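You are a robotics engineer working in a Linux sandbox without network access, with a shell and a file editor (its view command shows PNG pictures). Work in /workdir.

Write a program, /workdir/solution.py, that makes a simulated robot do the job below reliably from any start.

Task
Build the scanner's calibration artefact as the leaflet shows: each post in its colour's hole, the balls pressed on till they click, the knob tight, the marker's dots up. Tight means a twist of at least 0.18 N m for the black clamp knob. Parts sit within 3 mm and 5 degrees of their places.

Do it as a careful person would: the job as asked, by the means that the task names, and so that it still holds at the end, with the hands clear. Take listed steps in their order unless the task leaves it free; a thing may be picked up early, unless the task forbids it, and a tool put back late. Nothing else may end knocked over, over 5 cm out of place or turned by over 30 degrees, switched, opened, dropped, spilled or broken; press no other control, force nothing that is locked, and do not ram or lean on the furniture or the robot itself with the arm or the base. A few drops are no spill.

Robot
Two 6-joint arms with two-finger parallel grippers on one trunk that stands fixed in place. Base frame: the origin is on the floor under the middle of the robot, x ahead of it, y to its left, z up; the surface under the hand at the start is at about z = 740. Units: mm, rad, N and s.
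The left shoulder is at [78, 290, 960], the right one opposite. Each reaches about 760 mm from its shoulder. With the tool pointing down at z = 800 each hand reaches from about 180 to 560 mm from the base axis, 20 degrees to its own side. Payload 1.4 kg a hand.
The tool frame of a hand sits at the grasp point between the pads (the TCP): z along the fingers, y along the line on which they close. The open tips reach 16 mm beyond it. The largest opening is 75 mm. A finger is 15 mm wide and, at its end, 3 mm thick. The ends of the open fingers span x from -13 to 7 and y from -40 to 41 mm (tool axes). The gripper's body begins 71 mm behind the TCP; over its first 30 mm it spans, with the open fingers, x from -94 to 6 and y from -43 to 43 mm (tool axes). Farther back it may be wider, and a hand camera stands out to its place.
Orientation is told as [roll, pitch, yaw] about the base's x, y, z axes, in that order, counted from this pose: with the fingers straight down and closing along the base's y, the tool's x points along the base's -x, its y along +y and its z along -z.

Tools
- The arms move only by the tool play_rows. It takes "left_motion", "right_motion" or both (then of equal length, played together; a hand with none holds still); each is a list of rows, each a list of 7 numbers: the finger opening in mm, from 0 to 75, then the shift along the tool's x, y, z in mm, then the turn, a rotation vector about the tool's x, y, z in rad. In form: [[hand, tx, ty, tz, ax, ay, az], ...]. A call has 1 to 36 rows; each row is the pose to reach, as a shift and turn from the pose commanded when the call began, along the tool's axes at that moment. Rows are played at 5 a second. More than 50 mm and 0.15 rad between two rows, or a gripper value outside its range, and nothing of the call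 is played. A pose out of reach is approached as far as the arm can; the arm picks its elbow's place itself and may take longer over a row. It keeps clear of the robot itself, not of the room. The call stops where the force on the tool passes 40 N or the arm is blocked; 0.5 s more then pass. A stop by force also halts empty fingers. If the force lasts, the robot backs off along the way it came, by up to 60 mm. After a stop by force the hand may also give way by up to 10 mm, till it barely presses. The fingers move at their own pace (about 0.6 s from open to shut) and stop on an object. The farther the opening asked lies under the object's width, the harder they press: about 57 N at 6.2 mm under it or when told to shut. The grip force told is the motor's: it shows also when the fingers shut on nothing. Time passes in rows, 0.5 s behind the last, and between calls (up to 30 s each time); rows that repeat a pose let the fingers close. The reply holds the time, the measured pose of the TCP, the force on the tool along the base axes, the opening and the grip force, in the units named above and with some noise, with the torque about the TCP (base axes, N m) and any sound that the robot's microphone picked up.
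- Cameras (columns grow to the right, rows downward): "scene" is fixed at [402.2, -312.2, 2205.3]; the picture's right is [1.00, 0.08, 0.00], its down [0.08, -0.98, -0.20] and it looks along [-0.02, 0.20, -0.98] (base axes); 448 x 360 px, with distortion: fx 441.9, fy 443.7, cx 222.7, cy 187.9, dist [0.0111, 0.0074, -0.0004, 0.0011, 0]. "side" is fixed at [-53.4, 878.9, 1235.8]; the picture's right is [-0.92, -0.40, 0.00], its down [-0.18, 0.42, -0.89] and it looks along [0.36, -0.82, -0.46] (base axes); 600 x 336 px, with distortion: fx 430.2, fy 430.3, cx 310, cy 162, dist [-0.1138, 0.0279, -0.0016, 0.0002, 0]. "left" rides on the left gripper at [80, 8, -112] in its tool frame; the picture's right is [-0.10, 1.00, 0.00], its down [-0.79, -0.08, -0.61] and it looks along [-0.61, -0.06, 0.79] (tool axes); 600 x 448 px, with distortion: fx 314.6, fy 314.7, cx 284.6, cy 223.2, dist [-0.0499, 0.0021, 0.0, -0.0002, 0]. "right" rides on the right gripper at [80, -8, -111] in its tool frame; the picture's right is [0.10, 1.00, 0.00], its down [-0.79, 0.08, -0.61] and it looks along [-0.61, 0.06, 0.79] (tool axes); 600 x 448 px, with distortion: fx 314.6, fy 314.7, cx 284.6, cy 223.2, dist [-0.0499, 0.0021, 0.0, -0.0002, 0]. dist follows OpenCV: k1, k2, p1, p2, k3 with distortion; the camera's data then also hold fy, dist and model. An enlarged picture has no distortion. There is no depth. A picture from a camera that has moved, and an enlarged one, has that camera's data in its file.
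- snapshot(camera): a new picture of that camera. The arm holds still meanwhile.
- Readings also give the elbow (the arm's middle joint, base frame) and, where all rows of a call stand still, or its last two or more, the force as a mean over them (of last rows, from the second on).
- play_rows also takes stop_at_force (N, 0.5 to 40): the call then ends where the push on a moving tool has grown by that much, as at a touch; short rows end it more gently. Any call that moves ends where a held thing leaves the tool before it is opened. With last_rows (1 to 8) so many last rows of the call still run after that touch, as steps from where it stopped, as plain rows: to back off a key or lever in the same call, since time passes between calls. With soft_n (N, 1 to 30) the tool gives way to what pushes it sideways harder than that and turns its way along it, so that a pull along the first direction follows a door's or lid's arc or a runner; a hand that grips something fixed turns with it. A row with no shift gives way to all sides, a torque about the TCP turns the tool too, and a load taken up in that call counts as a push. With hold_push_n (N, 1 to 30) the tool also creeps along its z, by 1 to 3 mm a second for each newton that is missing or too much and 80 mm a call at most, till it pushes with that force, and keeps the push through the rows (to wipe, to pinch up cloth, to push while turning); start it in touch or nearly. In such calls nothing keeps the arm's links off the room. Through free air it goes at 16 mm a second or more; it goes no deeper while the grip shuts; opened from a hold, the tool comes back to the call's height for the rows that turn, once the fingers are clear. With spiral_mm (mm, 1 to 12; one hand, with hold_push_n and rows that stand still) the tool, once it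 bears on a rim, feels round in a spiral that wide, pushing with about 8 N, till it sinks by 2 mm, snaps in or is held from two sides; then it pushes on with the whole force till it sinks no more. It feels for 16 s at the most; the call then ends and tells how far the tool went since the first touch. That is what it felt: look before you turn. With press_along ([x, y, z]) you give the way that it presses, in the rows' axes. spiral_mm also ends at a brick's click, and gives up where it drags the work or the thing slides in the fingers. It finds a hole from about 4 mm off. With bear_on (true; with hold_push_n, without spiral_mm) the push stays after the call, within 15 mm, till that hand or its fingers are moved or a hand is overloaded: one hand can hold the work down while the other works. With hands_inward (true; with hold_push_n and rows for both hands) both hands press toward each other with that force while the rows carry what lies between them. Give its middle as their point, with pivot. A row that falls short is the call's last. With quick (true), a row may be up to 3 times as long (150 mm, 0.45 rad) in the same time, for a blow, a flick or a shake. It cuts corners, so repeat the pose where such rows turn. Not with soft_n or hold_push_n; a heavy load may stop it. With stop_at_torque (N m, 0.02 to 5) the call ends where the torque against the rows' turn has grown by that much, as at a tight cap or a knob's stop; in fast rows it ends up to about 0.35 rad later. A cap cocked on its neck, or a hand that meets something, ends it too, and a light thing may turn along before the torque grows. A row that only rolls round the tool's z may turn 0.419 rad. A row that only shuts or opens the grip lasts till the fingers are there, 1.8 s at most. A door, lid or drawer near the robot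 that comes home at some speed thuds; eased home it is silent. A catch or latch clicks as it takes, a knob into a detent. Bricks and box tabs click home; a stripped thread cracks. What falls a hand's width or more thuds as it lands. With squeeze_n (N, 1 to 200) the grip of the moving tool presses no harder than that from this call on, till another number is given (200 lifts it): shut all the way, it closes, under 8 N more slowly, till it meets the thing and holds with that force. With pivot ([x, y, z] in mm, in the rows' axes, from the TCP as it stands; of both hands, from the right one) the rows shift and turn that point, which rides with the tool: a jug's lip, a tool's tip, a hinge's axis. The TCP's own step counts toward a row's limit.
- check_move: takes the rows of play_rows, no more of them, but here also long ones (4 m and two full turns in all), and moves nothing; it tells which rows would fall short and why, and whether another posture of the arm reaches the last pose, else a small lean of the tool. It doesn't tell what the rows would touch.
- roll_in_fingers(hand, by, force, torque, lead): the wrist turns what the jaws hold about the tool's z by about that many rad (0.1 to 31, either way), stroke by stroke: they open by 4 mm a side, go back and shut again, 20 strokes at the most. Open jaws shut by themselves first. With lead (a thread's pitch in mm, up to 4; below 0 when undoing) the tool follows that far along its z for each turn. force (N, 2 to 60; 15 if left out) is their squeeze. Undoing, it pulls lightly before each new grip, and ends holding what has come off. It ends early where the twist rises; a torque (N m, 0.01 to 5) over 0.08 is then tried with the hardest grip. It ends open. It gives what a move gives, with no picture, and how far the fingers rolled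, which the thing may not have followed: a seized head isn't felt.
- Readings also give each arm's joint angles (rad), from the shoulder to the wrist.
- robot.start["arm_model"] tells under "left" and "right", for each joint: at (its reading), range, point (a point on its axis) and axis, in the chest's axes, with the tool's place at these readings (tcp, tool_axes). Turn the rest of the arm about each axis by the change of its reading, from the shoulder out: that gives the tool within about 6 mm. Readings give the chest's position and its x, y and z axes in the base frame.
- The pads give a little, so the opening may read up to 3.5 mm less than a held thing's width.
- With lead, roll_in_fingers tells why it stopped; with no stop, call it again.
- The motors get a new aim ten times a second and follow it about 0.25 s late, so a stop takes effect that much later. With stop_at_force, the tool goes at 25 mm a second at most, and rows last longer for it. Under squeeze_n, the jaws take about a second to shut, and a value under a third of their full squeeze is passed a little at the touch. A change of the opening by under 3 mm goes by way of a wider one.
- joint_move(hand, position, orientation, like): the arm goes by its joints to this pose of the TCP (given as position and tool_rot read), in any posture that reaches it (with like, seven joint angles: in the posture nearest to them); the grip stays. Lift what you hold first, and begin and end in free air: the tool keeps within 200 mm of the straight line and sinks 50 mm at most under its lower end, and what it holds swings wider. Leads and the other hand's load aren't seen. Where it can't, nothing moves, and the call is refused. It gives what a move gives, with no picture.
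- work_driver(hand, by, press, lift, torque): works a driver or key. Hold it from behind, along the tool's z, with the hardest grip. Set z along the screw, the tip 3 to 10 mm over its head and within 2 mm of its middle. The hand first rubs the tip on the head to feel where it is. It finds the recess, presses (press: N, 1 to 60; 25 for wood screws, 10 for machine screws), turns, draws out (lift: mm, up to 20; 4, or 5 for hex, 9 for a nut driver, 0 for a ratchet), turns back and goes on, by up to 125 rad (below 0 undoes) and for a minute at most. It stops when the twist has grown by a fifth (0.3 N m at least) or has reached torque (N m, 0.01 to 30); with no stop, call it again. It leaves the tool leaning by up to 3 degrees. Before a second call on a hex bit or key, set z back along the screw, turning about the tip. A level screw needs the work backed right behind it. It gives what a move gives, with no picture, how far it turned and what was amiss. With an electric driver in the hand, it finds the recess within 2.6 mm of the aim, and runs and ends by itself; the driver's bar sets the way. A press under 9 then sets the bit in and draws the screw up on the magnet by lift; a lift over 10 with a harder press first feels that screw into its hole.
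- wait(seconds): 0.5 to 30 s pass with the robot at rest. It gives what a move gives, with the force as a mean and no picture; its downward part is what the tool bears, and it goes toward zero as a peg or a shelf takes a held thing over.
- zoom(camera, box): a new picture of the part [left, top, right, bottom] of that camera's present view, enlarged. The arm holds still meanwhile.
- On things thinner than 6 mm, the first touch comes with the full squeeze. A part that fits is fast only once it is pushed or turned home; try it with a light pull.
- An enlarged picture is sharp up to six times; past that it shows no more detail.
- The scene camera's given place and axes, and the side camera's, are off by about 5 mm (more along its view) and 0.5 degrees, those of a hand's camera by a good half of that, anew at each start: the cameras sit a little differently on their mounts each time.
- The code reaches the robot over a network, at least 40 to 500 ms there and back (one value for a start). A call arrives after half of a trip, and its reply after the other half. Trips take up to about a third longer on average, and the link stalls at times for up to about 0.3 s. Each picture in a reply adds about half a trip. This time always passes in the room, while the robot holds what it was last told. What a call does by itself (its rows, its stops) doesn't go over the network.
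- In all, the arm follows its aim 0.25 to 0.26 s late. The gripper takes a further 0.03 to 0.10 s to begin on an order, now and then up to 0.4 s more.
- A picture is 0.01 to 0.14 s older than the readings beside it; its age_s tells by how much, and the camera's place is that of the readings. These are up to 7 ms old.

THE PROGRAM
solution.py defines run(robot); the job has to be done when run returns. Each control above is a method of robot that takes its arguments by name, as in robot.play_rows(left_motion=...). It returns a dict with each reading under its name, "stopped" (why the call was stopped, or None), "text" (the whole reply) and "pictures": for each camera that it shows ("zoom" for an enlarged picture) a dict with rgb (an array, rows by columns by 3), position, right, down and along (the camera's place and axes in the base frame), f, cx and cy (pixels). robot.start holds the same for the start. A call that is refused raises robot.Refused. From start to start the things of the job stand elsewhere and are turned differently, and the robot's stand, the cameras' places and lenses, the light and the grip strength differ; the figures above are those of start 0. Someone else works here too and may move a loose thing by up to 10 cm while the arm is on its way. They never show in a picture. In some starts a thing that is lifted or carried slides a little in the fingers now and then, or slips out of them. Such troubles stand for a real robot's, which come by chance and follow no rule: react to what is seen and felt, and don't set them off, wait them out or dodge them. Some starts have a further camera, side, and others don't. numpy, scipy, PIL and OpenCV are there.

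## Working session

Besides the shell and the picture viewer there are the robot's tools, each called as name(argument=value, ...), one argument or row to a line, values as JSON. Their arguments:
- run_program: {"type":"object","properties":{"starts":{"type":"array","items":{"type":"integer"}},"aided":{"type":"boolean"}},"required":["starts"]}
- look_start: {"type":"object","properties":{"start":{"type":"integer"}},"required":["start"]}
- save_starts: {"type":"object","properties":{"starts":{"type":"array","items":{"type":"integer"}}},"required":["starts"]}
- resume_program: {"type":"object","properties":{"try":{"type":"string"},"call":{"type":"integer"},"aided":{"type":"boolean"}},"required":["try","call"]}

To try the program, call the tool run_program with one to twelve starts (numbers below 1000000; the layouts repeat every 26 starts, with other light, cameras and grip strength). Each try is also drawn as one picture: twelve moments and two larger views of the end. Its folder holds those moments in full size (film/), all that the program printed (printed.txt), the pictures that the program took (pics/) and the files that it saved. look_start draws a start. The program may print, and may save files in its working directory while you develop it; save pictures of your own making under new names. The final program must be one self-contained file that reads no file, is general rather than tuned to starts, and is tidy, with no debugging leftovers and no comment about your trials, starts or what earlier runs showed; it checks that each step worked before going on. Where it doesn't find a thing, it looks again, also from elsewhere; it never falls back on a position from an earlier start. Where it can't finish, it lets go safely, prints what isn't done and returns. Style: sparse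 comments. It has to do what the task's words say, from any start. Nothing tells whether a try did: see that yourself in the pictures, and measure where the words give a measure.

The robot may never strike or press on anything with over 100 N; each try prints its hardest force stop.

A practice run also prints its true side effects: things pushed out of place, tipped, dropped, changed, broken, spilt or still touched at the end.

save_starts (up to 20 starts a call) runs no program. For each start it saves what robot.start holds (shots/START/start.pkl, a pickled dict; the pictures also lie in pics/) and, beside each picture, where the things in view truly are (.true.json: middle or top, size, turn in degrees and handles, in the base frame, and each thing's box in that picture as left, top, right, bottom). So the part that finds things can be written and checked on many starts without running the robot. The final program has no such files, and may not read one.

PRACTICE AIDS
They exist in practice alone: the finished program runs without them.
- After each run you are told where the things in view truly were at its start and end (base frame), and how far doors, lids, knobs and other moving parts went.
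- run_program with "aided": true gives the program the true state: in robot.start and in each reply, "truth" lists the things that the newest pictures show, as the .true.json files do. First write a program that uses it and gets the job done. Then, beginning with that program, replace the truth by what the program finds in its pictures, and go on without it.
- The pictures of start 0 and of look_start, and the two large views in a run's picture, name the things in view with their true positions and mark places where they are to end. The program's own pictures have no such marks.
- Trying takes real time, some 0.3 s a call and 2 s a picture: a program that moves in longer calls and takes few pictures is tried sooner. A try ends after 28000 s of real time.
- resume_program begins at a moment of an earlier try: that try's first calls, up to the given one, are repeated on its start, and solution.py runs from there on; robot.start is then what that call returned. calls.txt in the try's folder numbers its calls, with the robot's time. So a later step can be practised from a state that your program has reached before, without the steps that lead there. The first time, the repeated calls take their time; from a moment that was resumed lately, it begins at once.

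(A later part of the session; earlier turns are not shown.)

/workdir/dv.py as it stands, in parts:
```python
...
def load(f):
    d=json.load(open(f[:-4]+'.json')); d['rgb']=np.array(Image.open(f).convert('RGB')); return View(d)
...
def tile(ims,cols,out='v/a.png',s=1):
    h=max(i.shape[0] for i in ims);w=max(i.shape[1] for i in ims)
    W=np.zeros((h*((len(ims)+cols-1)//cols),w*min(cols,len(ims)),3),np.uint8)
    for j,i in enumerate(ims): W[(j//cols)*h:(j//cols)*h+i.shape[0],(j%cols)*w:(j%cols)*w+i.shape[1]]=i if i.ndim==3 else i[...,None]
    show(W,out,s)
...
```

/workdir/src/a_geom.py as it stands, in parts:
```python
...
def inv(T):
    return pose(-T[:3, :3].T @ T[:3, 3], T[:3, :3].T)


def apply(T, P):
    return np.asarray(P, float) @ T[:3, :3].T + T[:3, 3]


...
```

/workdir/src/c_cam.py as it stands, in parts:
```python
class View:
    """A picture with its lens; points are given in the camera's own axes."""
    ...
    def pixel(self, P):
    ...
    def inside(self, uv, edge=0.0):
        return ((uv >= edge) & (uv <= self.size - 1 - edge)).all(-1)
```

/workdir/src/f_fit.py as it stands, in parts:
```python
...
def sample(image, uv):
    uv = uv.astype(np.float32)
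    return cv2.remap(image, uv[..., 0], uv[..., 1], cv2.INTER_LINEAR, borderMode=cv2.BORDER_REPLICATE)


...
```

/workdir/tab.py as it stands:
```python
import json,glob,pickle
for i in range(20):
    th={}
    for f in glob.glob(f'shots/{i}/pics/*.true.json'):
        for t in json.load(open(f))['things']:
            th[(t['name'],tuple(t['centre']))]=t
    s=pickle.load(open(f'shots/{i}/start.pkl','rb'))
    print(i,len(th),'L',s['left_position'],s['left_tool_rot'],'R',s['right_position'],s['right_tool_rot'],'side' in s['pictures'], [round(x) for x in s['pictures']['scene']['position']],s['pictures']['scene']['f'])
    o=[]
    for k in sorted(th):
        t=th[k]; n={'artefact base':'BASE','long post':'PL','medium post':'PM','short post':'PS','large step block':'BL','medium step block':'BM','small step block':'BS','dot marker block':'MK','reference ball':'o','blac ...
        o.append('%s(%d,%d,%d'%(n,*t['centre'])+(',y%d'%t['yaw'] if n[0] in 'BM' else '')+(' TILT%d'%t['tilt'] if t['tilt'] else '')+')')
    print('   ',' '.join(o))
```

```bash
cd /workdir && cat src/b_arm0.py src/x_dev.py L.py dv.py src/e4.py m12.py
```

```text
def read_pose(reply, hand):
    R = Rotation.from_euler("xyz", reply[hand + "_tool_rot"]).as_matrix() @ DOWN
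    return pose(reply[hand + "_position"], R)


class Arm:
    def __init__(self, robot, hand):
        self.robot, self.hand = robot, hand
        self.take(robot.start)
        self.aim = self.T.copy()
        self.grip = 75.0

    def take(self, reply):
        self.reply = reply
        self.T = read_pose(reply, self.hand)
        self.q = np.delete(reply[self.hand + "_joint angles"], 2)
        self.force = np.array(reply[self.hand + "_force"])
        self.width = reply[self.hand + "_grip_width"]

    def play(self, poses, grip=None, **options):
        if grip is not None:
            self.grip = grip
        for i in range(0, len(poses), 36):
            part = poses[i:i + 36]
            rows = [[float(self.grip), *map(float, gap(self.aim, T))] for T in part]
            reply = self.robot.play_rows(**{self.hand + "_motion": rows}, **options)
            self.take(reply)
            self.aim = part[-1].copy()
        return reply

    def line(self, A, B, step=45.0, spin=0.14):
        d = gap(A, B)
        n = max(1, int(np.ceil(max(norm(d[:3]) / step, norm(d[3:]) / spin))))
        return [between(A, B, (i + 1) / n) for i in range(n)]

    def arc(self, A, B):
        qa, qb = ik(self.hand, A)[0], ik(self.hand, B)[0]
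        for n in range(1, 80):
            P = [A] + [fk(self.hand, qa + (qb - qa) * (i + 1) / n) for i in range(n)]
            d = np.array([gap(a, b) for a, b in zip(P, P[1:])])
            if np.linalg.norm(d[:, :3], axis=1).max() < 45 and np.linalg.norm(d[:, 3:], axis=1).max() < 0.14:
                return P[1:]

import pickle, time
np.set_printoptions(precision=2, suppress=True, linewidth=200)
LOG = []
def keep(tag, **k):
    LOG.append(dict(tag=tag, **k))
def dump():
    pickle.dump(LOG, open('log.pkl', 'wb'))
def short(r, h):
    extra = [l for l in r['text'].split('\n') if not l.startswith(('left_', 'right_', 'chest', 'time_s', 'left joints', 'right joints'))]
    return f"t={r['time_s']} p={r[h+'_position']} r={r[h+'_tool_rot']} F={r[h+'_force']} w={r[h+'_grip_width']} g={r[h+'_grasp_force']} {extra or ''} {r['stopped'] or ''}"
def shoot(robot, arm, cam=None, target=None, zoom=None, tag=''):
    cam = cam or arm.hand
    if zoom is None:
        r = robot.snapshot(camera=cam); p = r['pictures'][cam]
    else:
        c = robot.start['pictures'][cam]
        if cam in HANDS:
            T0 = read_pose(robot.start, cam)
            C = arm.T @ inv(T0) @ pose(c['position'], np.array([c['right'], c['down'], c['along']]).T)
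        else:
            C = pose(c['position'], np.array([c['right'], c['down'], c['along']]).T)
        v = apply(inv(C), target); H, W = c['rgb'].shape[:2]
        u = v[:2] / v[2] * c['f'] + [c['cx'], c['cy']]
        w, h = W / zoom / 2, H / zoom / 2
        u = np.clip(u, [w, h], [W - w, H - h])
        r = robot.zoom(camera=cam, box=[int(u[0] - w), int(u[1] - h), int(u[0] + w), int(u[1] + h)]); p = r['pictures']['zoom']
    keep(tag, cam=cam, pic=p, T=None if arm is None else arm.T.copy(), q=None if arm is None else arm.q.copy(), truth=r.get('truth'))
    return p
for _f in('src/a_geom.py','src/c_cam.py','src/d_shape.py','src/e_kit.py','src/f_fit.py','dv.py'): exec(compile(open('/workdir/'+_f).read(),_f,'exec'))
import json,glob,pickle,sys,os
from PIL import Image
def load(f):
    d=json.load(open(f[:-4]+'.json')); d['rgb']=np.array(Image.open(f).convert('RGB')); return View(d)
def show(im,out='v/a.png',s=1):
    if s!=1: im=cv2.resize(im,None,fx=s,fy=s,interpolation=cv2.INTER_CUBIC)
    Image.fromarray(im).save(out)
def tile(ims,cols,out='v/a.png',s=1):
    h=max(i.shape[0] for i in ims);w=max(i.shape[1] for i in ims)
    W=np.zeros((h*((len(ims)+cols-1)//cols),w*min(cols,len(ims)),3),np.uint8)
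    for j,i in enumerate(ims): W[(j//cols)*h:(j//cols)*h+i.shape[0],(j%cols)*w:(j%cols)*w+i.shape[1]]=i if i.ndim==3 else i[...,None]
    show(W,out,s)
np.set_printoptions(precision=2,suppress=True,linewidth=200)
def pic(f,cast=None):
    d=json.load(open(f[:-4]+'.json')); d['rgb']=np.array(Image.open(f).convert('RGB'))
    return Picture(d,colour_cast(d['rgb']) if cast is None else cast)
def draw(p,items,s=2,crop=None):
    im=cv2.resize(p.rgb,None,fx=s,fy=s,interpolation=cv2.INTER_CUBIC); allp=[]
    for shape,T,others,col in items:
        t=Trace(p,shape,T,others); allp.append(t.uv)
        for u in t.uv: cv2.circle(im,tuple(np.round(((u+.5)*s-.5)*16).astype(int)),14,col,-1,cv2.LINE_AA,4)
    if crop:
        c=np.vstack(allp).mean(0)*s; x,y=np.clip(c-crop/2,0,np.maximum(np.array(im.shape[1::-1])-crop,0)).astype(int); im=im[y:y+crop,x:x+crop]
    return im
def rpy(T): return np.degrees(Rotation.from_matrix(T[:3,:3]).as_euler('xyz'))
from scipy.spatial import cKDTree
def refine(make,par,data,sigma,rounds=3,loose=2.0):
    """data: list of [picture,T,others,guess]; refines the shape parameters in par (dict)."""
    names=list(par)
    for it in range(rounds):
        sh=make(**par); shk=[make(**{**par,k:par[k]+0.01}) for k in names]
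        A=np.eye(len(names))/loose**2;b=np.zeros(len(names));sup=[]
        for d in data:
            p,T,oth=d[:3]
            f=Fit([p],sh,T if len(d)<4 else d[3],sigma,oth,search=0 if len(d)<4 else 4); d[1]=f.T; sup.append(f.support)
            t=Trace(p,sh,f.T,oth)
            if len(t.P)<10: continue
            off,st=t.peaks(max(3,1.5*t.scale)); w=st*np.exp(-.5*(off/max(1.5,0.8*t.scale))**2); i=w.argmax(1); e=np.arange(len(i)); r=off[e,i]; w=w[e,i]**2
            Jp=np.array([((p.pixel(apply(f.moved(x),t.P))-t.uv)*t.normal).sum(1)/x.sum() for x in np.diag([.01]*3+[1e-4]*3)]).T
            Js=[]
            for s in shk:
                k=Trace(p,s,f.T,oth); dist,j=cKDTree(k.P).query(t.P); Js.append(np.where(dist<0.05,((k.uv[j]-t.uv)*t.normal).sum(1)/0.01,0))
            J=np.c_[np.array(Js).T,Jp]; Hh=J.T@(J*w[:,None]); g=J.T@(w*r); n=len(names); Hh[n:,n:]+=f.prior
            if len(d)>3: g[n:]-=f.prior@gap(f.guess@f.middle,f.T@f.middle)
            K=Hh[:n,n:]@np.linalg.inv(Hh[n:,n:]); A+=Hh[:n,:n]-K@Hh[n:,:n]; b+=g[:n]-K@g[n:]
        dx=np.linalg.solve(A,b); par={k:float(par[k]+x) for k,x in zip(names,dx)}
        print(round(np.mean(sup),3),{k:round(v,2) for k,v in par.items()})
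    print('sd',np.sqrt(np.diag(np.linalg.inv(A))))
    return par

def run(robot):
    rng = np.random.default_rng(1)
    A = {h: Arm(robot, h) for h in HANDS}
    base = [t for t in robot.start['truth']['things'] if t['name'] == 'artefact base'][0] if isinstance(robot.start['truth'], dict) else [t for t in robot.start['truth'] if t['name'] == 'artefact base'][0]
    c = np.array(base['centre'], float); c[2] = 756
    park = np.array([-1.2, -0.25, 2.0, np.pi - 1.75, np.pi / 2, 0])
    A['left'].play(A['left'].arc(A['left'].aim, fk('left', park)))
    d = np.radians([.55, 1.2, 1.3, 1.0, .7, .85])
    for h in ('right', 'left'):
        a = A[h]; n = 0
        while n < 14:
            R = tool_axes(rng.uniform(-1.9, 1.9) - 0.6 * SIDE[h], rng.uniform(-0.15, 0.55))
            T = pose(c + rng.uniform(-40, 40, 3) * [1, 1, 0], R) @ pose([25, 0, -rng.uniform(100, 150)])
            if ik(h, T)[1] < 0.12: continue
            n += 1
            q0 = a.q.copy()
            a.play(a.arc(a.aim, T) + [T] * 4)
            shoot(robot, a, tag='cal'); LOG[-1].update(hand=h, dq=a.q - q0, qc=ik(h, T)[0], reply={k: v for k, v in a.reply.items() if k != 'pictures'})
            if n % 5 == 0:
                qt = ik(h, T)[0]
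                for s in (1, -1):
                    q0 = qt + s * 0.07 * np.array([1, -1, 1, 1, 1, 1])
                    a.play(a.arc(a.aim, fk(h, q0)) + [fk(h, q0)] + a.line(fk(h, q0), T, 10, 0.04) + [T] * 3)
                    shoot(robot, a, tag='cal'); LOG[-1].update(hand=h, dq=qt - q0, qc=qt, reply={k: v for k, v in a.reply.items() if k != 'pictures'})
                a.play([fk(h, qt + d * k * [1, 1, -1, 1, 1, 1]) for k in (1.8,1.8,-1.6,-1.6,1.4,1.4,-1.2,-1.2,1,1,-.8,-.8,.6,.6,0)])
                shoot(robot, a, tag='cal'); LOG[-1].update(hand=h, dq=np.zeros(6), qc=qt, reply={k: v for k, v in a.reply.items() if k != 'pictures'})
        a.play(a.line(a.aim, shifted(a.aim, [-60, 0, 50])))
        a.play(a.arc(a.aim, fk(h, park)))
    keep('start', base=base, start=robot.start)
    dump()
exec(open('L.py').read())
cal=pickle.load(open('cal2.pkl','rb'))
def grav(h,q):
    pts,ax,T=arm_frames(h,q)
    ms=[((pts[1]+pts[2])/2,1.4,1),((pts[2]+pts[3])/2,1.0,2),(pts[3],0.4,3),(pts[4],0.4,4),(apply(T,[-38,0,-95]),0.7,5)]
    return np.array([sum(m*9.81*np.cross(c-pts[j],-UP)@ax[j] for c,m,k in ms if k>=j)/1000 for j in range(6)])
for use in('o','ob','obg','obgm','obgms'):
  for (run,h),(B,R) in cal.items():
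    R=[r for r in R if r['support']>0.6]
    def res(x,raw=False):
        o=[]
        for r in R:
            q=r['q_']; lag=np.clip((q-r['qc'])/np.radians([.3,.8,.6,.5,.5,.6]),-1,1); g=grav(h,q)
            qq=q+x[:6]+x[6:12]*lag*('b' in use)+x[12:18]*g*('g' in use)+x[27:33]*np.tanh(g/0.1)*('s' in use)
            T=fk(h,qq)@twist(x[21:27]*('m' in use)); Bx=B@pose([x[18],x[19],0],rz(x[20]))
            e=gap(T,Bx@inv(r['X'])); o.append(e*[1,1,1,57.3,57.3,57.3])
        o=np.array(o)
        return o if raw else np.r_[(o/[.5,.5,.5,.15,.15,.15]).ravel(),x/np.r_[[.05]*6,[.005]*6,[.005]*6,.4,.4,.005,[1.]*3,[.03]*3,[.005]*6]]
    s=optimize.least_squares(res,np.zeros(33),x_scale='jac'); x=s.x; d=np.degrees
    print(use,run[-1],h[0],'rms',res(x,1).std(0),'off',d(x[:6]),'\n     back',d(x[6:12]),'sag',d(x[12:18]),'mount',x[21:24],d(x[24:27]),'sgn',d(x[27:33])) if use in('obg','obgms') else print(use,run[-1],h[0],'rms',res(x,1).std(0))
```

```bash
cd /workdir && python3 tab.py | head -150; ls runs shots/0 shots/0/pics; cat shots/0/pics/*scene*.true.json | head -c 3000
```

```text
0 16 L [302.6, 146.4, 961.2] [0.007, -0.012, -0.012] R [300.9, -139.6, 993.8] [0.014, 0.005, 0.014] True [402, -312, 2205] 441.9
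    BASE(386,62,775,y-94) KN(212,139,752) MK(316,-246,759,y48) BL(233,290,754,y-177) PL(440,364,796) PM(432,439,785) PM(449,290,785) BM(200,42,746,y-179) o(197,-41,758) o(243,-312,766) o(417,-293,766) o(435,-109,758) o(481,-424,758) PS(223,191,766) PS(327,467,774) BS(526,-32,746,y35)
1 16 L [310.3, 116.7, 995.8] [-0.014, 0.0, -0.014] R [312.0, -120.3, 961.8] [-0.006, -0.009, 0.014] True [589, 134, 1812] 372.3
    BASE(349,-60,775,y-97) KN(402,103,752) MK(359,-414,759,y-93) BL(291,366,754,y88) PL(486,278,796) PM(486,203,785) PM(486,353,785) BM(548,224,753,y112 TILT12) o(238,-337,758) o(390,-315,766) o(530,-158,755 TILT67) o(582,-336,758) o(644,-349,758) PS(269,203,774) PS(395,324,774) BS(543,-9,746,y172)
2 16 L [256.4, 470.0, 994.2] [0.006, 0.014, 0.005] R [302.6, -138.8, 962.5] [0.01, 0.003, 0.012] True [10, -166, 2181] 450.8
    BASE(464,17,775,y-1) KN(569,305,752) MK(295,-374,759,y-100) BL(314,250,754,y-164) PL(482,305,796) PM(482,230,785) PM(482,380,785) BM(237,377,750,y-84 TILT10) o(402,-332,766) o(463,-99,754 TILT66) o(573,-134,758) o(576,-275,758) o(597,-202,758) PS(453,242,774) PS(588,198,766) BS(287,-109,746,y-140)
3 16 L [328.2, 269.0, 1004.2] [-0.007, 0.0, -0.005] R [269.2, -50.8, 960.6] [-0.005, -0.011, 0.018] True [358, 134, 2262] 470.0
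    BASE(425,-23,775,y-90) KN(415,460,752) MK(217,-104,751,y169) BL(525,273,751,y20 TILT6) PL(441,277,796) PM(438,352,785) PM(444,202,785) BM(215,74,746,y151) o(271,-18,758) o(317,-241,766) o(370,-166,755 TILT110) o(388,-250,766) o(562,-432,758) PS(186,206,766) PS(590,349,766) BS(289,-484,746,y149)
4 16 L [308.1, 129.0, 999.1] [0.0, -0.002, -0.012] R [313.6, -104.2, 962.8] [0.016, 0.007, 0.014] True [679, 236, 2188] 493.4
    BASE(480,-47,775,y-89) KN(541,216,760) MK(251,-139,751,y7) BL(265,363,754,y104 TILT12) PL(494,286,796) PM(492,361,785) PM(496,211,785) BM(285,-10,746,y85) o(383,-335,766) o(428,-419,766) o(437,-285,766) o(565,-266,758) o(569,-448,758) PS(229,191,766) PS(509,106,766) BS(248,-312,753,y179 TILT14)
5 16 L [298.6, 149.3, 1018.8] [-0.014, 0.006, -0.007] R [307.4, -124.4, 962.5] [0.017, 0.003, 0.014] True [476, -370, 2192] 487.6
    BASE(426,20,775,y-81) KN(344,472,752) MK(335,-486,751,y22) BL(260,198,754,y152) PL(482,305,796) PM(482,230,785) PM(482,380,785) BM(250,-130,746,y-81) o(221,-266,758) o(242,89,758) o(328,-152,758) o(467,-299,766) o(565,-76,758) PS(585,174,766) PS(631,365,766) BS(501,-183,754,y-136 TILT15)
6 16 L [303.5, 136.3, 999.2] [-0.011, 0.0, -0.012] R [257.9, -466.3, 959.6] [0.003, 0.012, -0.014] True [607, 44, 1890] 396.6
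    BASE(486,-35,775,y90) KN(584,175,752) MK(282,-103,751,y-75) BL(281,43,746,y19) PL(482,255,796) PM(482,180,785) PM(482,330,785) BM(379,461,746,y-56) o(283,-513,758) o(442,-518,758) o(535,-209,758) o(572,-459,758) o(588,-269,758) PS(374,84,766) PS(398,183,774) BS(284,-305,754,y29)
7 16 L [294.7, 265.5, 961.0] [0.01, -0.002, -0.009] R [296.9, -398.6, 959.0] [0.003, 0.021, -0.013] True [432, -206, 1844] 397.8
    BASE(319,81,775,y179) KN(376,299,760) MK(262,-371,751,y4) BL(220,455,753,y-127 TILT9) PL(452,420,796) PM(446,495,785) PM(458,346,785) BM(471,221,746,y-104) o(214,-34,758) o(327,-175,766) o(376,-297,766) o(529,-163,758) o(552,-65,758) PS(218,216,766) PS(270,220,766) BS(434,-73,752,y-94 TILT11)
8 16 L [319.5, 97.6, 963.1] [-0.005, -0.009, -0.012] R [306.4, -124.8, 993.6] [0.014, 0.007, 0.014] True [462, -69, 2305] 486.3
    BASE(313,44,775,y-4) KN(542,47,752) MK(508,-216,756,y160 TILT10) BL(236,373,754,y-169) PL(456,320,796) PM(453,395,785) PM(460,245,785) BM(350,489,746,y171) o(206,-150,758) o(211,-263,766) o(258,-475,758) o(340,-307,766) o(536,-281,758) PS(220,165,766) PS(382,166,766) BS(302,-102,746,y4)
9 16 L [271.8, 456.1, 1010.2] [0.007, 0.005, 0.011] R [254.3, -470.1, 1016.6] [-0.012, 0.011, -0.012] True [141, -105, 1877] 347.0
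    BASE(551,61,775,y-97) KN(299,36,752) MK(546,-431,751,y36) BL(350,238,754,y79) PL(552,339,796) PM(550,265,785) PM(555,414,785) BM(470,550,746,y-11) o(314,-466,754 TILT67) o(368,-220,766) o(494,-100,758) o(566,-226,766) o(661,-357,758) PS(444,229,774) PS(479,246,774) BS(372,-86,746,y-40)
10 16 L [315.9, 100.6, 964.7] [-0.001, 0.017, -0.012] R [242.9, -485.1, 959.7] [-0.002, 0.004, -0.012] True [642, -79, 1858] 412.0
    BASE(420,-121,775,y-17) KN(556,57,752) MK(379,-272,757,y15 TILT14) BL(239,255,751,y-79 TILT9) PL(482,205,796) PM(482,130,785) PM(482,280,785) BM(348,273,754,y-98) o(241,-471,758) o(262,-199,755 TILT90) o(299,-585,758) o(482,-367,766) o(657,-529,758) PS(322,51,766) PS(517,205,774) BS(598,-327,746,y-148)
11 16 L [304.8, 250.7, 1022.8] [-0.01, -0.004, -0.009] R [297.9, -401.7, 958.0] [-0.007, 0.021, -0.012] True [208, -212, 1873] 319.9
    BASE(447,50,775,y-90) KN(221,317,752) MK(288,-374,759,y-172) BL(265,490,752,y118 TILT7) PL(485,361,796) PM(484,436,785) PM(487,286,785) BM(278,166,746,y23) o(390,-445,758) o(406,-316,766) o(517,-300,766) o(544,-379,758) o(635,-189,758) PS(365,209,766) PS(574,484,766) BS(363,-116,751,y-141 TILT9)
12 16 L [275.5, 442.8, 985.0] [0.007, 0.014, 0.016] R [368.5, -203.7, 962.9] [0.014, -0.002, 0.011] True [137, -433, 2150] 467.0
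    BASE(456,-66,775,y65) KN(642,46,752) MK(359,-404,759,y39) BL(361,344,754,y116) PL(582,255,796) PM(582,180,785) PM(582,330,785) BM(356,171,754,y16 TILT11) o(516,-438,766) o(517,-503,758) o(566,-315,766) o(629,-409,766) o(683,-209,758) PS(361,252,774) PS(679,181,766) BS(386,-328,754,y-161)
13 16 L [291.5, 268.4, 1023.1] [0.0, -0.007, -0.005] R [303.3, -385.6, 958.2] [0.002, 0.025, -0.01] True [664, 177, 2192] 493.4
    BASE(461,26,775,y-76) KN(399,354,760) MK(269,-58,751,y-16) BL(556,444,751,y165 TILT10) PL(484,307,796) PM(482,382,785) PM(486,232,785) BM(324,399,754,y-19) o(294,-129,758) o(417,-148,758) o(447,-418,766) o(534,-392,766) o(604,-190,758) PS(426,410,774) PS(468,340,774) BS(338,-349,754,y-61)
14 16 L [300.2, 146.9, 961.2] [0.005, -0.005, -0.015] R [266.3, -453.2, 958.6] [0.0, 0.024, -0.012] True [254, 141, 1834] 365.8
    BASE(507,-66,775,y-97) KN(524,357,752) MK(314,-177,751,y59) BL(340,337,753,y55 TILT7) PL(532,205,796) PM(532,130,785) PM(532,280,785) BM(347,12,746,y153) o(446,-487,766) o(451,-320,766) o(544,-469,766) o(595,-249,758) o(640,-53,758) PS(419,380,748 TILT90) PS(649,7,766) BS(553,-367,754,y77)
15 16 L [341.7, 268.8, 961.1] [0.005, -0.003, -0.005] R [297.4, -400.0, 957.2] [0.002, 0.019, -0.013] True [343, 204, 1830] 293.3
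    BASE(455,133,775,y-92) KN(327,246,752) MK(328,-221,759,y52) BL(575,408,751,y-153 TILT6) PL(488,408,796) PM(487,333,785) PM(490,483,785) BM(263,145,746,y110) o(314,-138,766) o(389,-108,766) o(390,-309,766) o(572,-81,758) o(629,-219,758) PS(231,448,766) PS(371,431,774) BS(274,-60,750,y141 TILT8)
16 16 L [269.2, 577.7, 963.0] [0.019, -0.007, 0.014] R [291.4, -412.6, 981.0] [-0.007, 0.022, -0.012] True [220, 76, 1891] 335.0
    BASE(534,16,775,y-176) KN(622,191,752) MK(324,44,751,y-25) BL(420,365,754,y70) PL(532,355,796) PM(532,280,785) PM(532,430,785) BM(613,307,751,y-17 TILT7) o(312,-230,766) o(391,-215,766) o(443,-317,766) o(496,-163,766) o(643,-294,758) PS(281,435,766) PS(404,536,766) BS(367,-389,751,y-129 TILT10)
17 16 L [283.0, 432.4, 978.8] [0.009, 0.012, 0.014] R [340.8, -199.2, 962.0] [0.003, 0.0, 0.009] True [-33, -204, 2210] 493.4
    BASE(418,71,775,y171) KN(221,-11,752) MK(437,-496,751,y-6) BL(224,74,746,y0) PL(432,305,796) PM(432,230,785) PM(432,380,785) BM(278,491,746,y-14) o(191,-142,758) o(285,-115,758) o(288,-434,758) o(374,-456,758) o(526,-246,758) PS(328,418,774) PS(565,365,766) BS(316,-207,754,y162)
18 16 L [314.5, 240.8, 1015.9] [0.003, -0.001, -0.011] R [269.5, -43.1, 989.2] [0.002, -0.007, 0.018] True [610, -50, 2201] 493.4
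    BASE(337,50,775,y180) KN(518,304,760) MK(323,-191,758,y3 TILT20) BL(306,451,751,y31 TILT6) PL(478,304,796) PM(475,379,785) PM(481,229,785) BM(560,209,751,y176 TILT8) o(228,-305,758) o(268,-115,758) o(301,-290,766) o(463,-389,766) o(577,-53,758) PS(514,478,748 TILT90) PS(577,302,766) BS(344,-88,746,y-83)
19 16 L [337.2, 208.5, 961.7] [0.007, -0.004, -0.01] R [278.6, -437.0, 959.4] [-0.007, 0.014, -0.012] True [324, 194, 2256] 420.8
    BASE(531,-6,775,y93) KN(442,308,760) MK(566,-394,759,y-15) BL(351,468,751,y141 TILT6) PL(544,311,796) PM(542,236,785) PM(545,386,785) BM(271,307,746,y90) o(322,-142,758) o(342,-303,766) o(389,-118,758) o(433,-206,766) o(669,-237,758) PS(304,28,766) PS(592,325,774) BS(377,-491,746,y158)
runs:
002_start9
003_start9
004_start9
005_start1
005_start10
005_start14
005_start2
006_start14
007_start3
007_start5

shots/0:
pics
start.pkl

shots/0/pics:
000_left.json
000_left.png
000_left.true.json
000_right.json
000_right.png
000_right.true.json
000_scene.json
000_scene.png
000_scene.true.json
000_side.json
000_side.png
000_side.true.json
{"time_s": 0.0, "things": [{"name": "artefact base", "centre": [386.0, 62.0, 775.0], "size": [240.0, 160.0, 70.0], "yaw": -94.0, "tilt": 0, "foot_top_z": [740.0, 810.0], "box": [203, 131, 258, 205]}, {"name": "long post", "centre": [440.0, 364.0, 796.0], "size": [16.0, 16.0, 96.0], "yaw": -84.0, "tilt": 0, "foot_top_z": [748.0, 844.0], "box": [249, 71, 255, 84]}, {"name": "medium post", "centre": [432.0, 439.0, 785.0], "size": [16.0, 16.0, 74.0], "yaw": -84.0, "tilt": 0, "foot_top_z": [748.0, 822.0], "box": [249, 53, 254, 65]}, {"name": "short post", "centre": [223.0, 191.0, 766.0], "size": [16.0, 16.0, 52.0], "yaw": -167.0, "tilt": 0, "foot_top_z": [740.0, 792.0], "box": [182, 120, 187, 128]}, {"name": "medium post",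 "centre": [449.0, 290.0, 785.0], "size": [16.0, 16.0, 74.0], "yaw": -84.0, "tilt": 0, "foot_top_z": [748.0, 822.0], "box": [250, 94, 255, 105]}, {"name": "short post", "centre": [327.0, 467.0, 774.0], "size": [16.0, 16.0, 52.0], "yaw": -66.0, "tilt": 0, "foot_top_z": [748.0, 800.0], "box": [219, 46, 224, 56]}, {"name": "large step block", "centre": [233.0, 290.0, 754.0], "size": [88.0, 54.0, 12.0], "yaw": -177.0, "tilt": 0, "foot_top_z": [748.0, 760.0], "box": [177, 90, 199, 107]}, {"name": "medium step block", "centre": [200.0, 42.0, 746.0], "size": [72.0, 44.0, 12.0], "yaw": -179.0, "tilt": 0, "foot_top_z": [740.0, 752.0], "box": [163, 160, 185, 175]}, {"name": "small step block", "centre": [526.0, -32.0, 746.0], "size": [56.0, 34.0, 12.0], "yaw": 35.0, "tilt": 0, "foot_top_z": [740.0, 752.0], "box": [259, 189, 278, 205]}, {"name": "dot marker block", "centre": [316.0, -246.0, 759.0], "size": [44.0, 44.0, 22.0], "yaw": 48.0, "tilt": 0, "foot_top_z": [748.0, 770.0], "box": [190, 246, 209, 266]}, {"name": "reference ball", "centre": [243.0, -312.0, 766.0], "size": [31.0, 32.0, 36.0], "yaw": -28.0, "tilt": 0, "foot_top_z": [748.0, 784.0], "box": [169, 270, 179, 280]}, {"name": "reference ball", "centre": [197.0, -41.0, 758.0], "size": [31.0, 32.0, 36.0], "yaw": 32.0, "tilt": 0, "foot_top_z": [740.0, 776.0], "box": [164, 186, 174, 195]}, {"name": "reference ball", "centre": [481.0, -424.0, 758.0], "size": [31.0, 32.0, 36.0], "yaw": -63.0, "tilt": 0, "foot_top_z": [740.0, 776.0], "box": [241, 312, 252, 323]}, {"name": "reference ball", "centre": [417.0, -293.0, 766.0], "size": [31.0, 32.0, 36.0], "yaw": -23.0, "tilt": 0, "foot_top_z": [748.0, 784.0], "box": [224, 268, 234, 278]}, {"name": "reference ball", "centre": [435.0, -109.0, 758.0], "size": [31.0, 32.0, 36.0], "yaw":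 -29.0, "tilt": 0, "foot_top_z": [740.0, 776.0], "box": [234, 212, 244, 221]}, {"name": "black clamp knob", "centre": [212.0, 139.0, 752.0], "size": [26.0, 26.0, 25.0], "yaw": -172.0, "tilt": 0, "foot_top_z": [740.0, 765.0], "box": [176, 135, 184, 144]}]}
```

View /workdir/start0/pics/000_scene.png

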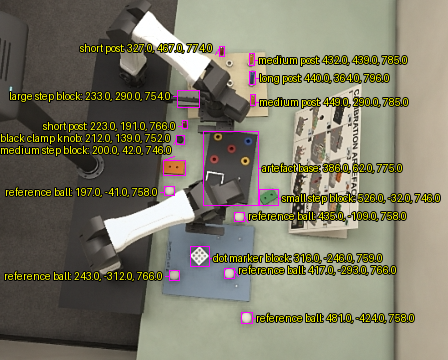

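View /workdir/start0/pics/000_left.png

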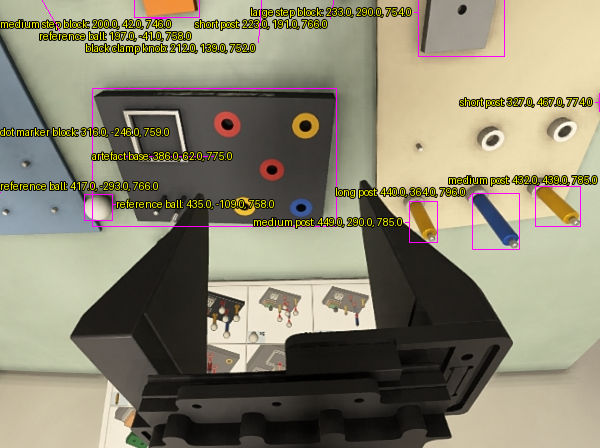

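```bash
cd /workdir && cat src/e2.py src/e3.py; ls v runs/005_start14 runs/005_start14/pics runs/006_start14/pics; cat mont.py
```

```text
def run(robot):
    A = {h: Arm(robot, h) for h in HANDS}
    P = {}
    for h, a in A.items():
        P[h] = a.arc(a.aim, fk(h, np.array([-1.55, -0.25, 2.0, np.pi - 1.75, np.pi / 2, 0])))
    n = max(len(p) for p in P.values())
    rows = {h + '_motion': [[75.0, *map(float, gap(A[h].aim, P[h][min(i, len(P[h]) - 1)]))] for i in range(n)] for h in HANDS}
    r = robot.play_rows(**rows)
    print(short(r, 'left')); print(short(r, 'right'))
    p = shoot(robot, None, cam='scene', tag='whole')
    v = View(p); C = inv(v.T)
    g = np.array([[x, y, 750] for x in np.arange(165, 730, 15) for y in np.arange(-640, 620, 15)])
    uv = v.pixel(apply(C, g)); print('seen', v.inside(uv).mean()); uv = uv[v.inside(uv)]
    z = (v.T[2, 3] - 740) / v.f[0] / 0.95
    w, h = v.size / z
    nx, ny = [int(np.ceil((np.ptp(uv[:, k]) - 4) / (s - 4))) for k, s in ((0, w), (1, h))]
    cnt = 0
    for x in np.linspace(uv[:, 0].min(), uv[:, 0].max() - w, nx):
        for y in np.linspace(uv[:, 1].min(), uv[:, 1].max() - h, ny):
            if ((uv >= [x + 2, y + 2]) & (uv <= [x + w - 2, y + h - 2])).all(1).any():
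                r = robot.zoom(camera='scene', box=[int(x), int(y), int(x + w) + 1, int(y + h) + 1]); cnt += 1
                keep('tile', pic=r['pictures']['zoom'])
    print(z, cnt)
    dump()

def run(robot):
    L, R = Arm(robot, 'left'), Arm(robot, 'right')
    def go(a, T, **k):
        assert ik(a.hand, T)[1] > 0.02, (T, ik(a.hand, T))
        return a.play(a.arc(a.aim, T), **k)
    def view(a, p, yaw, lean, back, zoom=3.0, up=15):
        A = tool_axes(yaw, lean); p = np.array(p, float)
        go(a, pose(p + A @ [0, 0, -back] + [0, 0, 130], A))
        go(a, pose(p + A @ [0, 0, -back] + [0,0,up], A))
        shoot(robot, a, target=p, zoom=zoom, tag='part')
        go(a, pose(p + A @ [0, 0, -back] + [0, 0, 130], A))
    view(L, [419, 380, 748], 0.2, -0.1, 60)
    view(L, [419, 380, 748], -1.0, 0.5, 60)
    view(L, [524, 357, 752], -0.3, 0.7, 70, up=25)
    view(L, [532, 205, 796], -0.2, 0.7, 90, zoom=2.0)
    view(R, [451, -320, 766], 0, 0.8, 70, up=25)
    shoot(robot, None, cam='scene', target=[419,380,750], zoom=6, tag='part')
    go(R, pose([400, -100, 900], tool_axes(0.5, 0.3)))
    T0 = R.aim.copy()
    q0 = ik('right', T0)[0]
    d = np.radians([.55, 1.2, 1.3, 1.0, .7, .85])
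    for ks in ((1.8, -1.6, 1.4, -1.2, 1.0, -0.8, 0.6, 0), (1.8,1.8,-1.6,-1.6,1.4,1.4,-1.2,-1.2,1,1,-.8,-.8,.6,.6,0)):
      for trial in range(4):
        R.play([shifted(T0, np.random.uniform(-20, 20, 3))])
        sg = np.array([1, 1, -1, 1, 1, 1]) * (-1) ** trial
        R.play([fk('right', q0 + d * sg * k) for k in ks]); print('dither', R.T[:3,3]-T0[:3,3], np.degrees(R.q-q0))
    r = robot.wait(seconds=2); R.take(r); print('wait', R.T[:3,3]-T0[:3,3])
    go(R, pose([400, -60, 880], tool_axes(0, 0)))
    go(L, pose([390, 240, 900], tool_axes(-np.pi/2, 1.0)))
    shoot(robot, L, tag='hand')
    shoot(robot, None, cam='side', target=[400,-60,950], zoom=3, tag='hand')
    go(R, pose([400, -60, 880], tool_axes(np.pi/2, 0)))
    shoot(robot, L, tag='hand')
    dump()
runs/005_start14:
calls.txt
film
film.png
log.pkl
pics
printed.txt
solution.py

runs/005_start14/pics:
000_left.json
000_left.png
000_right.json
000_right.png
000_scene.json
000_scene.png
000_side.json
000_side.png
002_scene.json
002_scene.png
003_zoom.json
003_zoom.png
004_zoom.json
004_zoom.png
005_zoom.json
005_zoom.png
006_zoom.json
006_zoom.png
007_zoom.json
007_zoom.png
008_zoom.json
008_zoom.png
009_zoom.json
009_zoom.png
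010_zoom.json
010_zoom.png
011_zoom.json
011_zoom.png
013_zoom.json
013_zoom.png
014_zoom.json
014_zoom.png

runs/006_start14/pics:
000_left.json
000_left.png
000_right.json
000_right.png
000_scene.json
000_scene.png
000_side.json
000_side.png
003_zoom.json
003_zoom.png
008_zoom.json
008_zoom.png
013_zoom.json
013_zoom.png
018_zoom.json
018_zoom.png
023_zoom.json
023_zoom.png
026_zoom.json
026_zoom.png
053_left.json
053_left.png
054_zoom.json
054_zoom.png
056_left.json
056_left.png

v:
a.png
b.png
scenes0.png
scenes1.png
import sys
from PIL import Image, ImageDraw
def mont(out,fs,cols=3,scale=1.0):
    ims=[Image.open(f).convert('RGB') for f in fs]
    ims=[i.resize((int(i.width*scale),int(i.height*scale)),Image.LANCZOS) for i in ims]
    w=max(i.width for i in ims);h=max(i.height for i in ims)
    W=Image.new('RGB',(w*min(cols,len(ims)),h*((len(ims)+cols-1)//cols)))
    for j,i in enumerate(ims):
        ImageDraw.Draw(i).text((3,3),fs[j].split('/')[-1],fill=(255,0,255))
        W.paste(i,((j%cols)*w,(j//cols)*h))
    W.save(out)
if __name__=='__main__':
    mont(sys.argv[1],sys.argv[4:],int(sys.argv[2]),float(sys.argv[3]))
```

```bash
cd /workdir && cat > t1.py <<'E'
exec(open('L.py').read())
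def mosaic(run):
    L=pickle.load(open(f'runs/{run}/log.pkl','rb'))
    whole=View(L[0]['pic']); 
    ys,xs=np.mgrid[140:760,-660:640]
    P=np.dstack([ys[::-1],-xs,np.full(xs.shape,748.)])
    W=sample(whole.rgb,whole.pixel(apply(inv(whole.T),P))).astype(np.float32)
    acc=np.zeros(W.shape);ws=np.zeros(W.shape[:2])
    for l in L[1:]:
        v=View(l['pic']); uv=v.pixel(apply(inv(v.T),P)); m=v.inside(uv,1)
        im=sample(v.rgb,uv).astype(np.float32)
        ok=m&(im.max(-1)<245)&(W.max(-1)<245)
        g=np.median(W[ok].mean(-1)/np.maximum(im[ok].mean(-1),1))
        w=np.minimum(uv,v.size-uv).min(-1).clip(0,20)*m
        acc+=im*g*w[...,None];ws+=w
        print(round(g,2),end=' ')
    out=(acc+W*1e-3)/(ws[...,None]+1e-3)
    return out.clip(0,255).astype(np.uint8)
tile([mosaic('005_start14'),mosaic('005_start10')],1)
E
python3 t1.py
```

```text
1.09 1.1 1.1 1.08 1.09 1.09 1.1 1.08 1.09 1.09 1.05 1.08 1.08 1.07 1.08 1.08 1.07 1.08 1.08 1.08 
```

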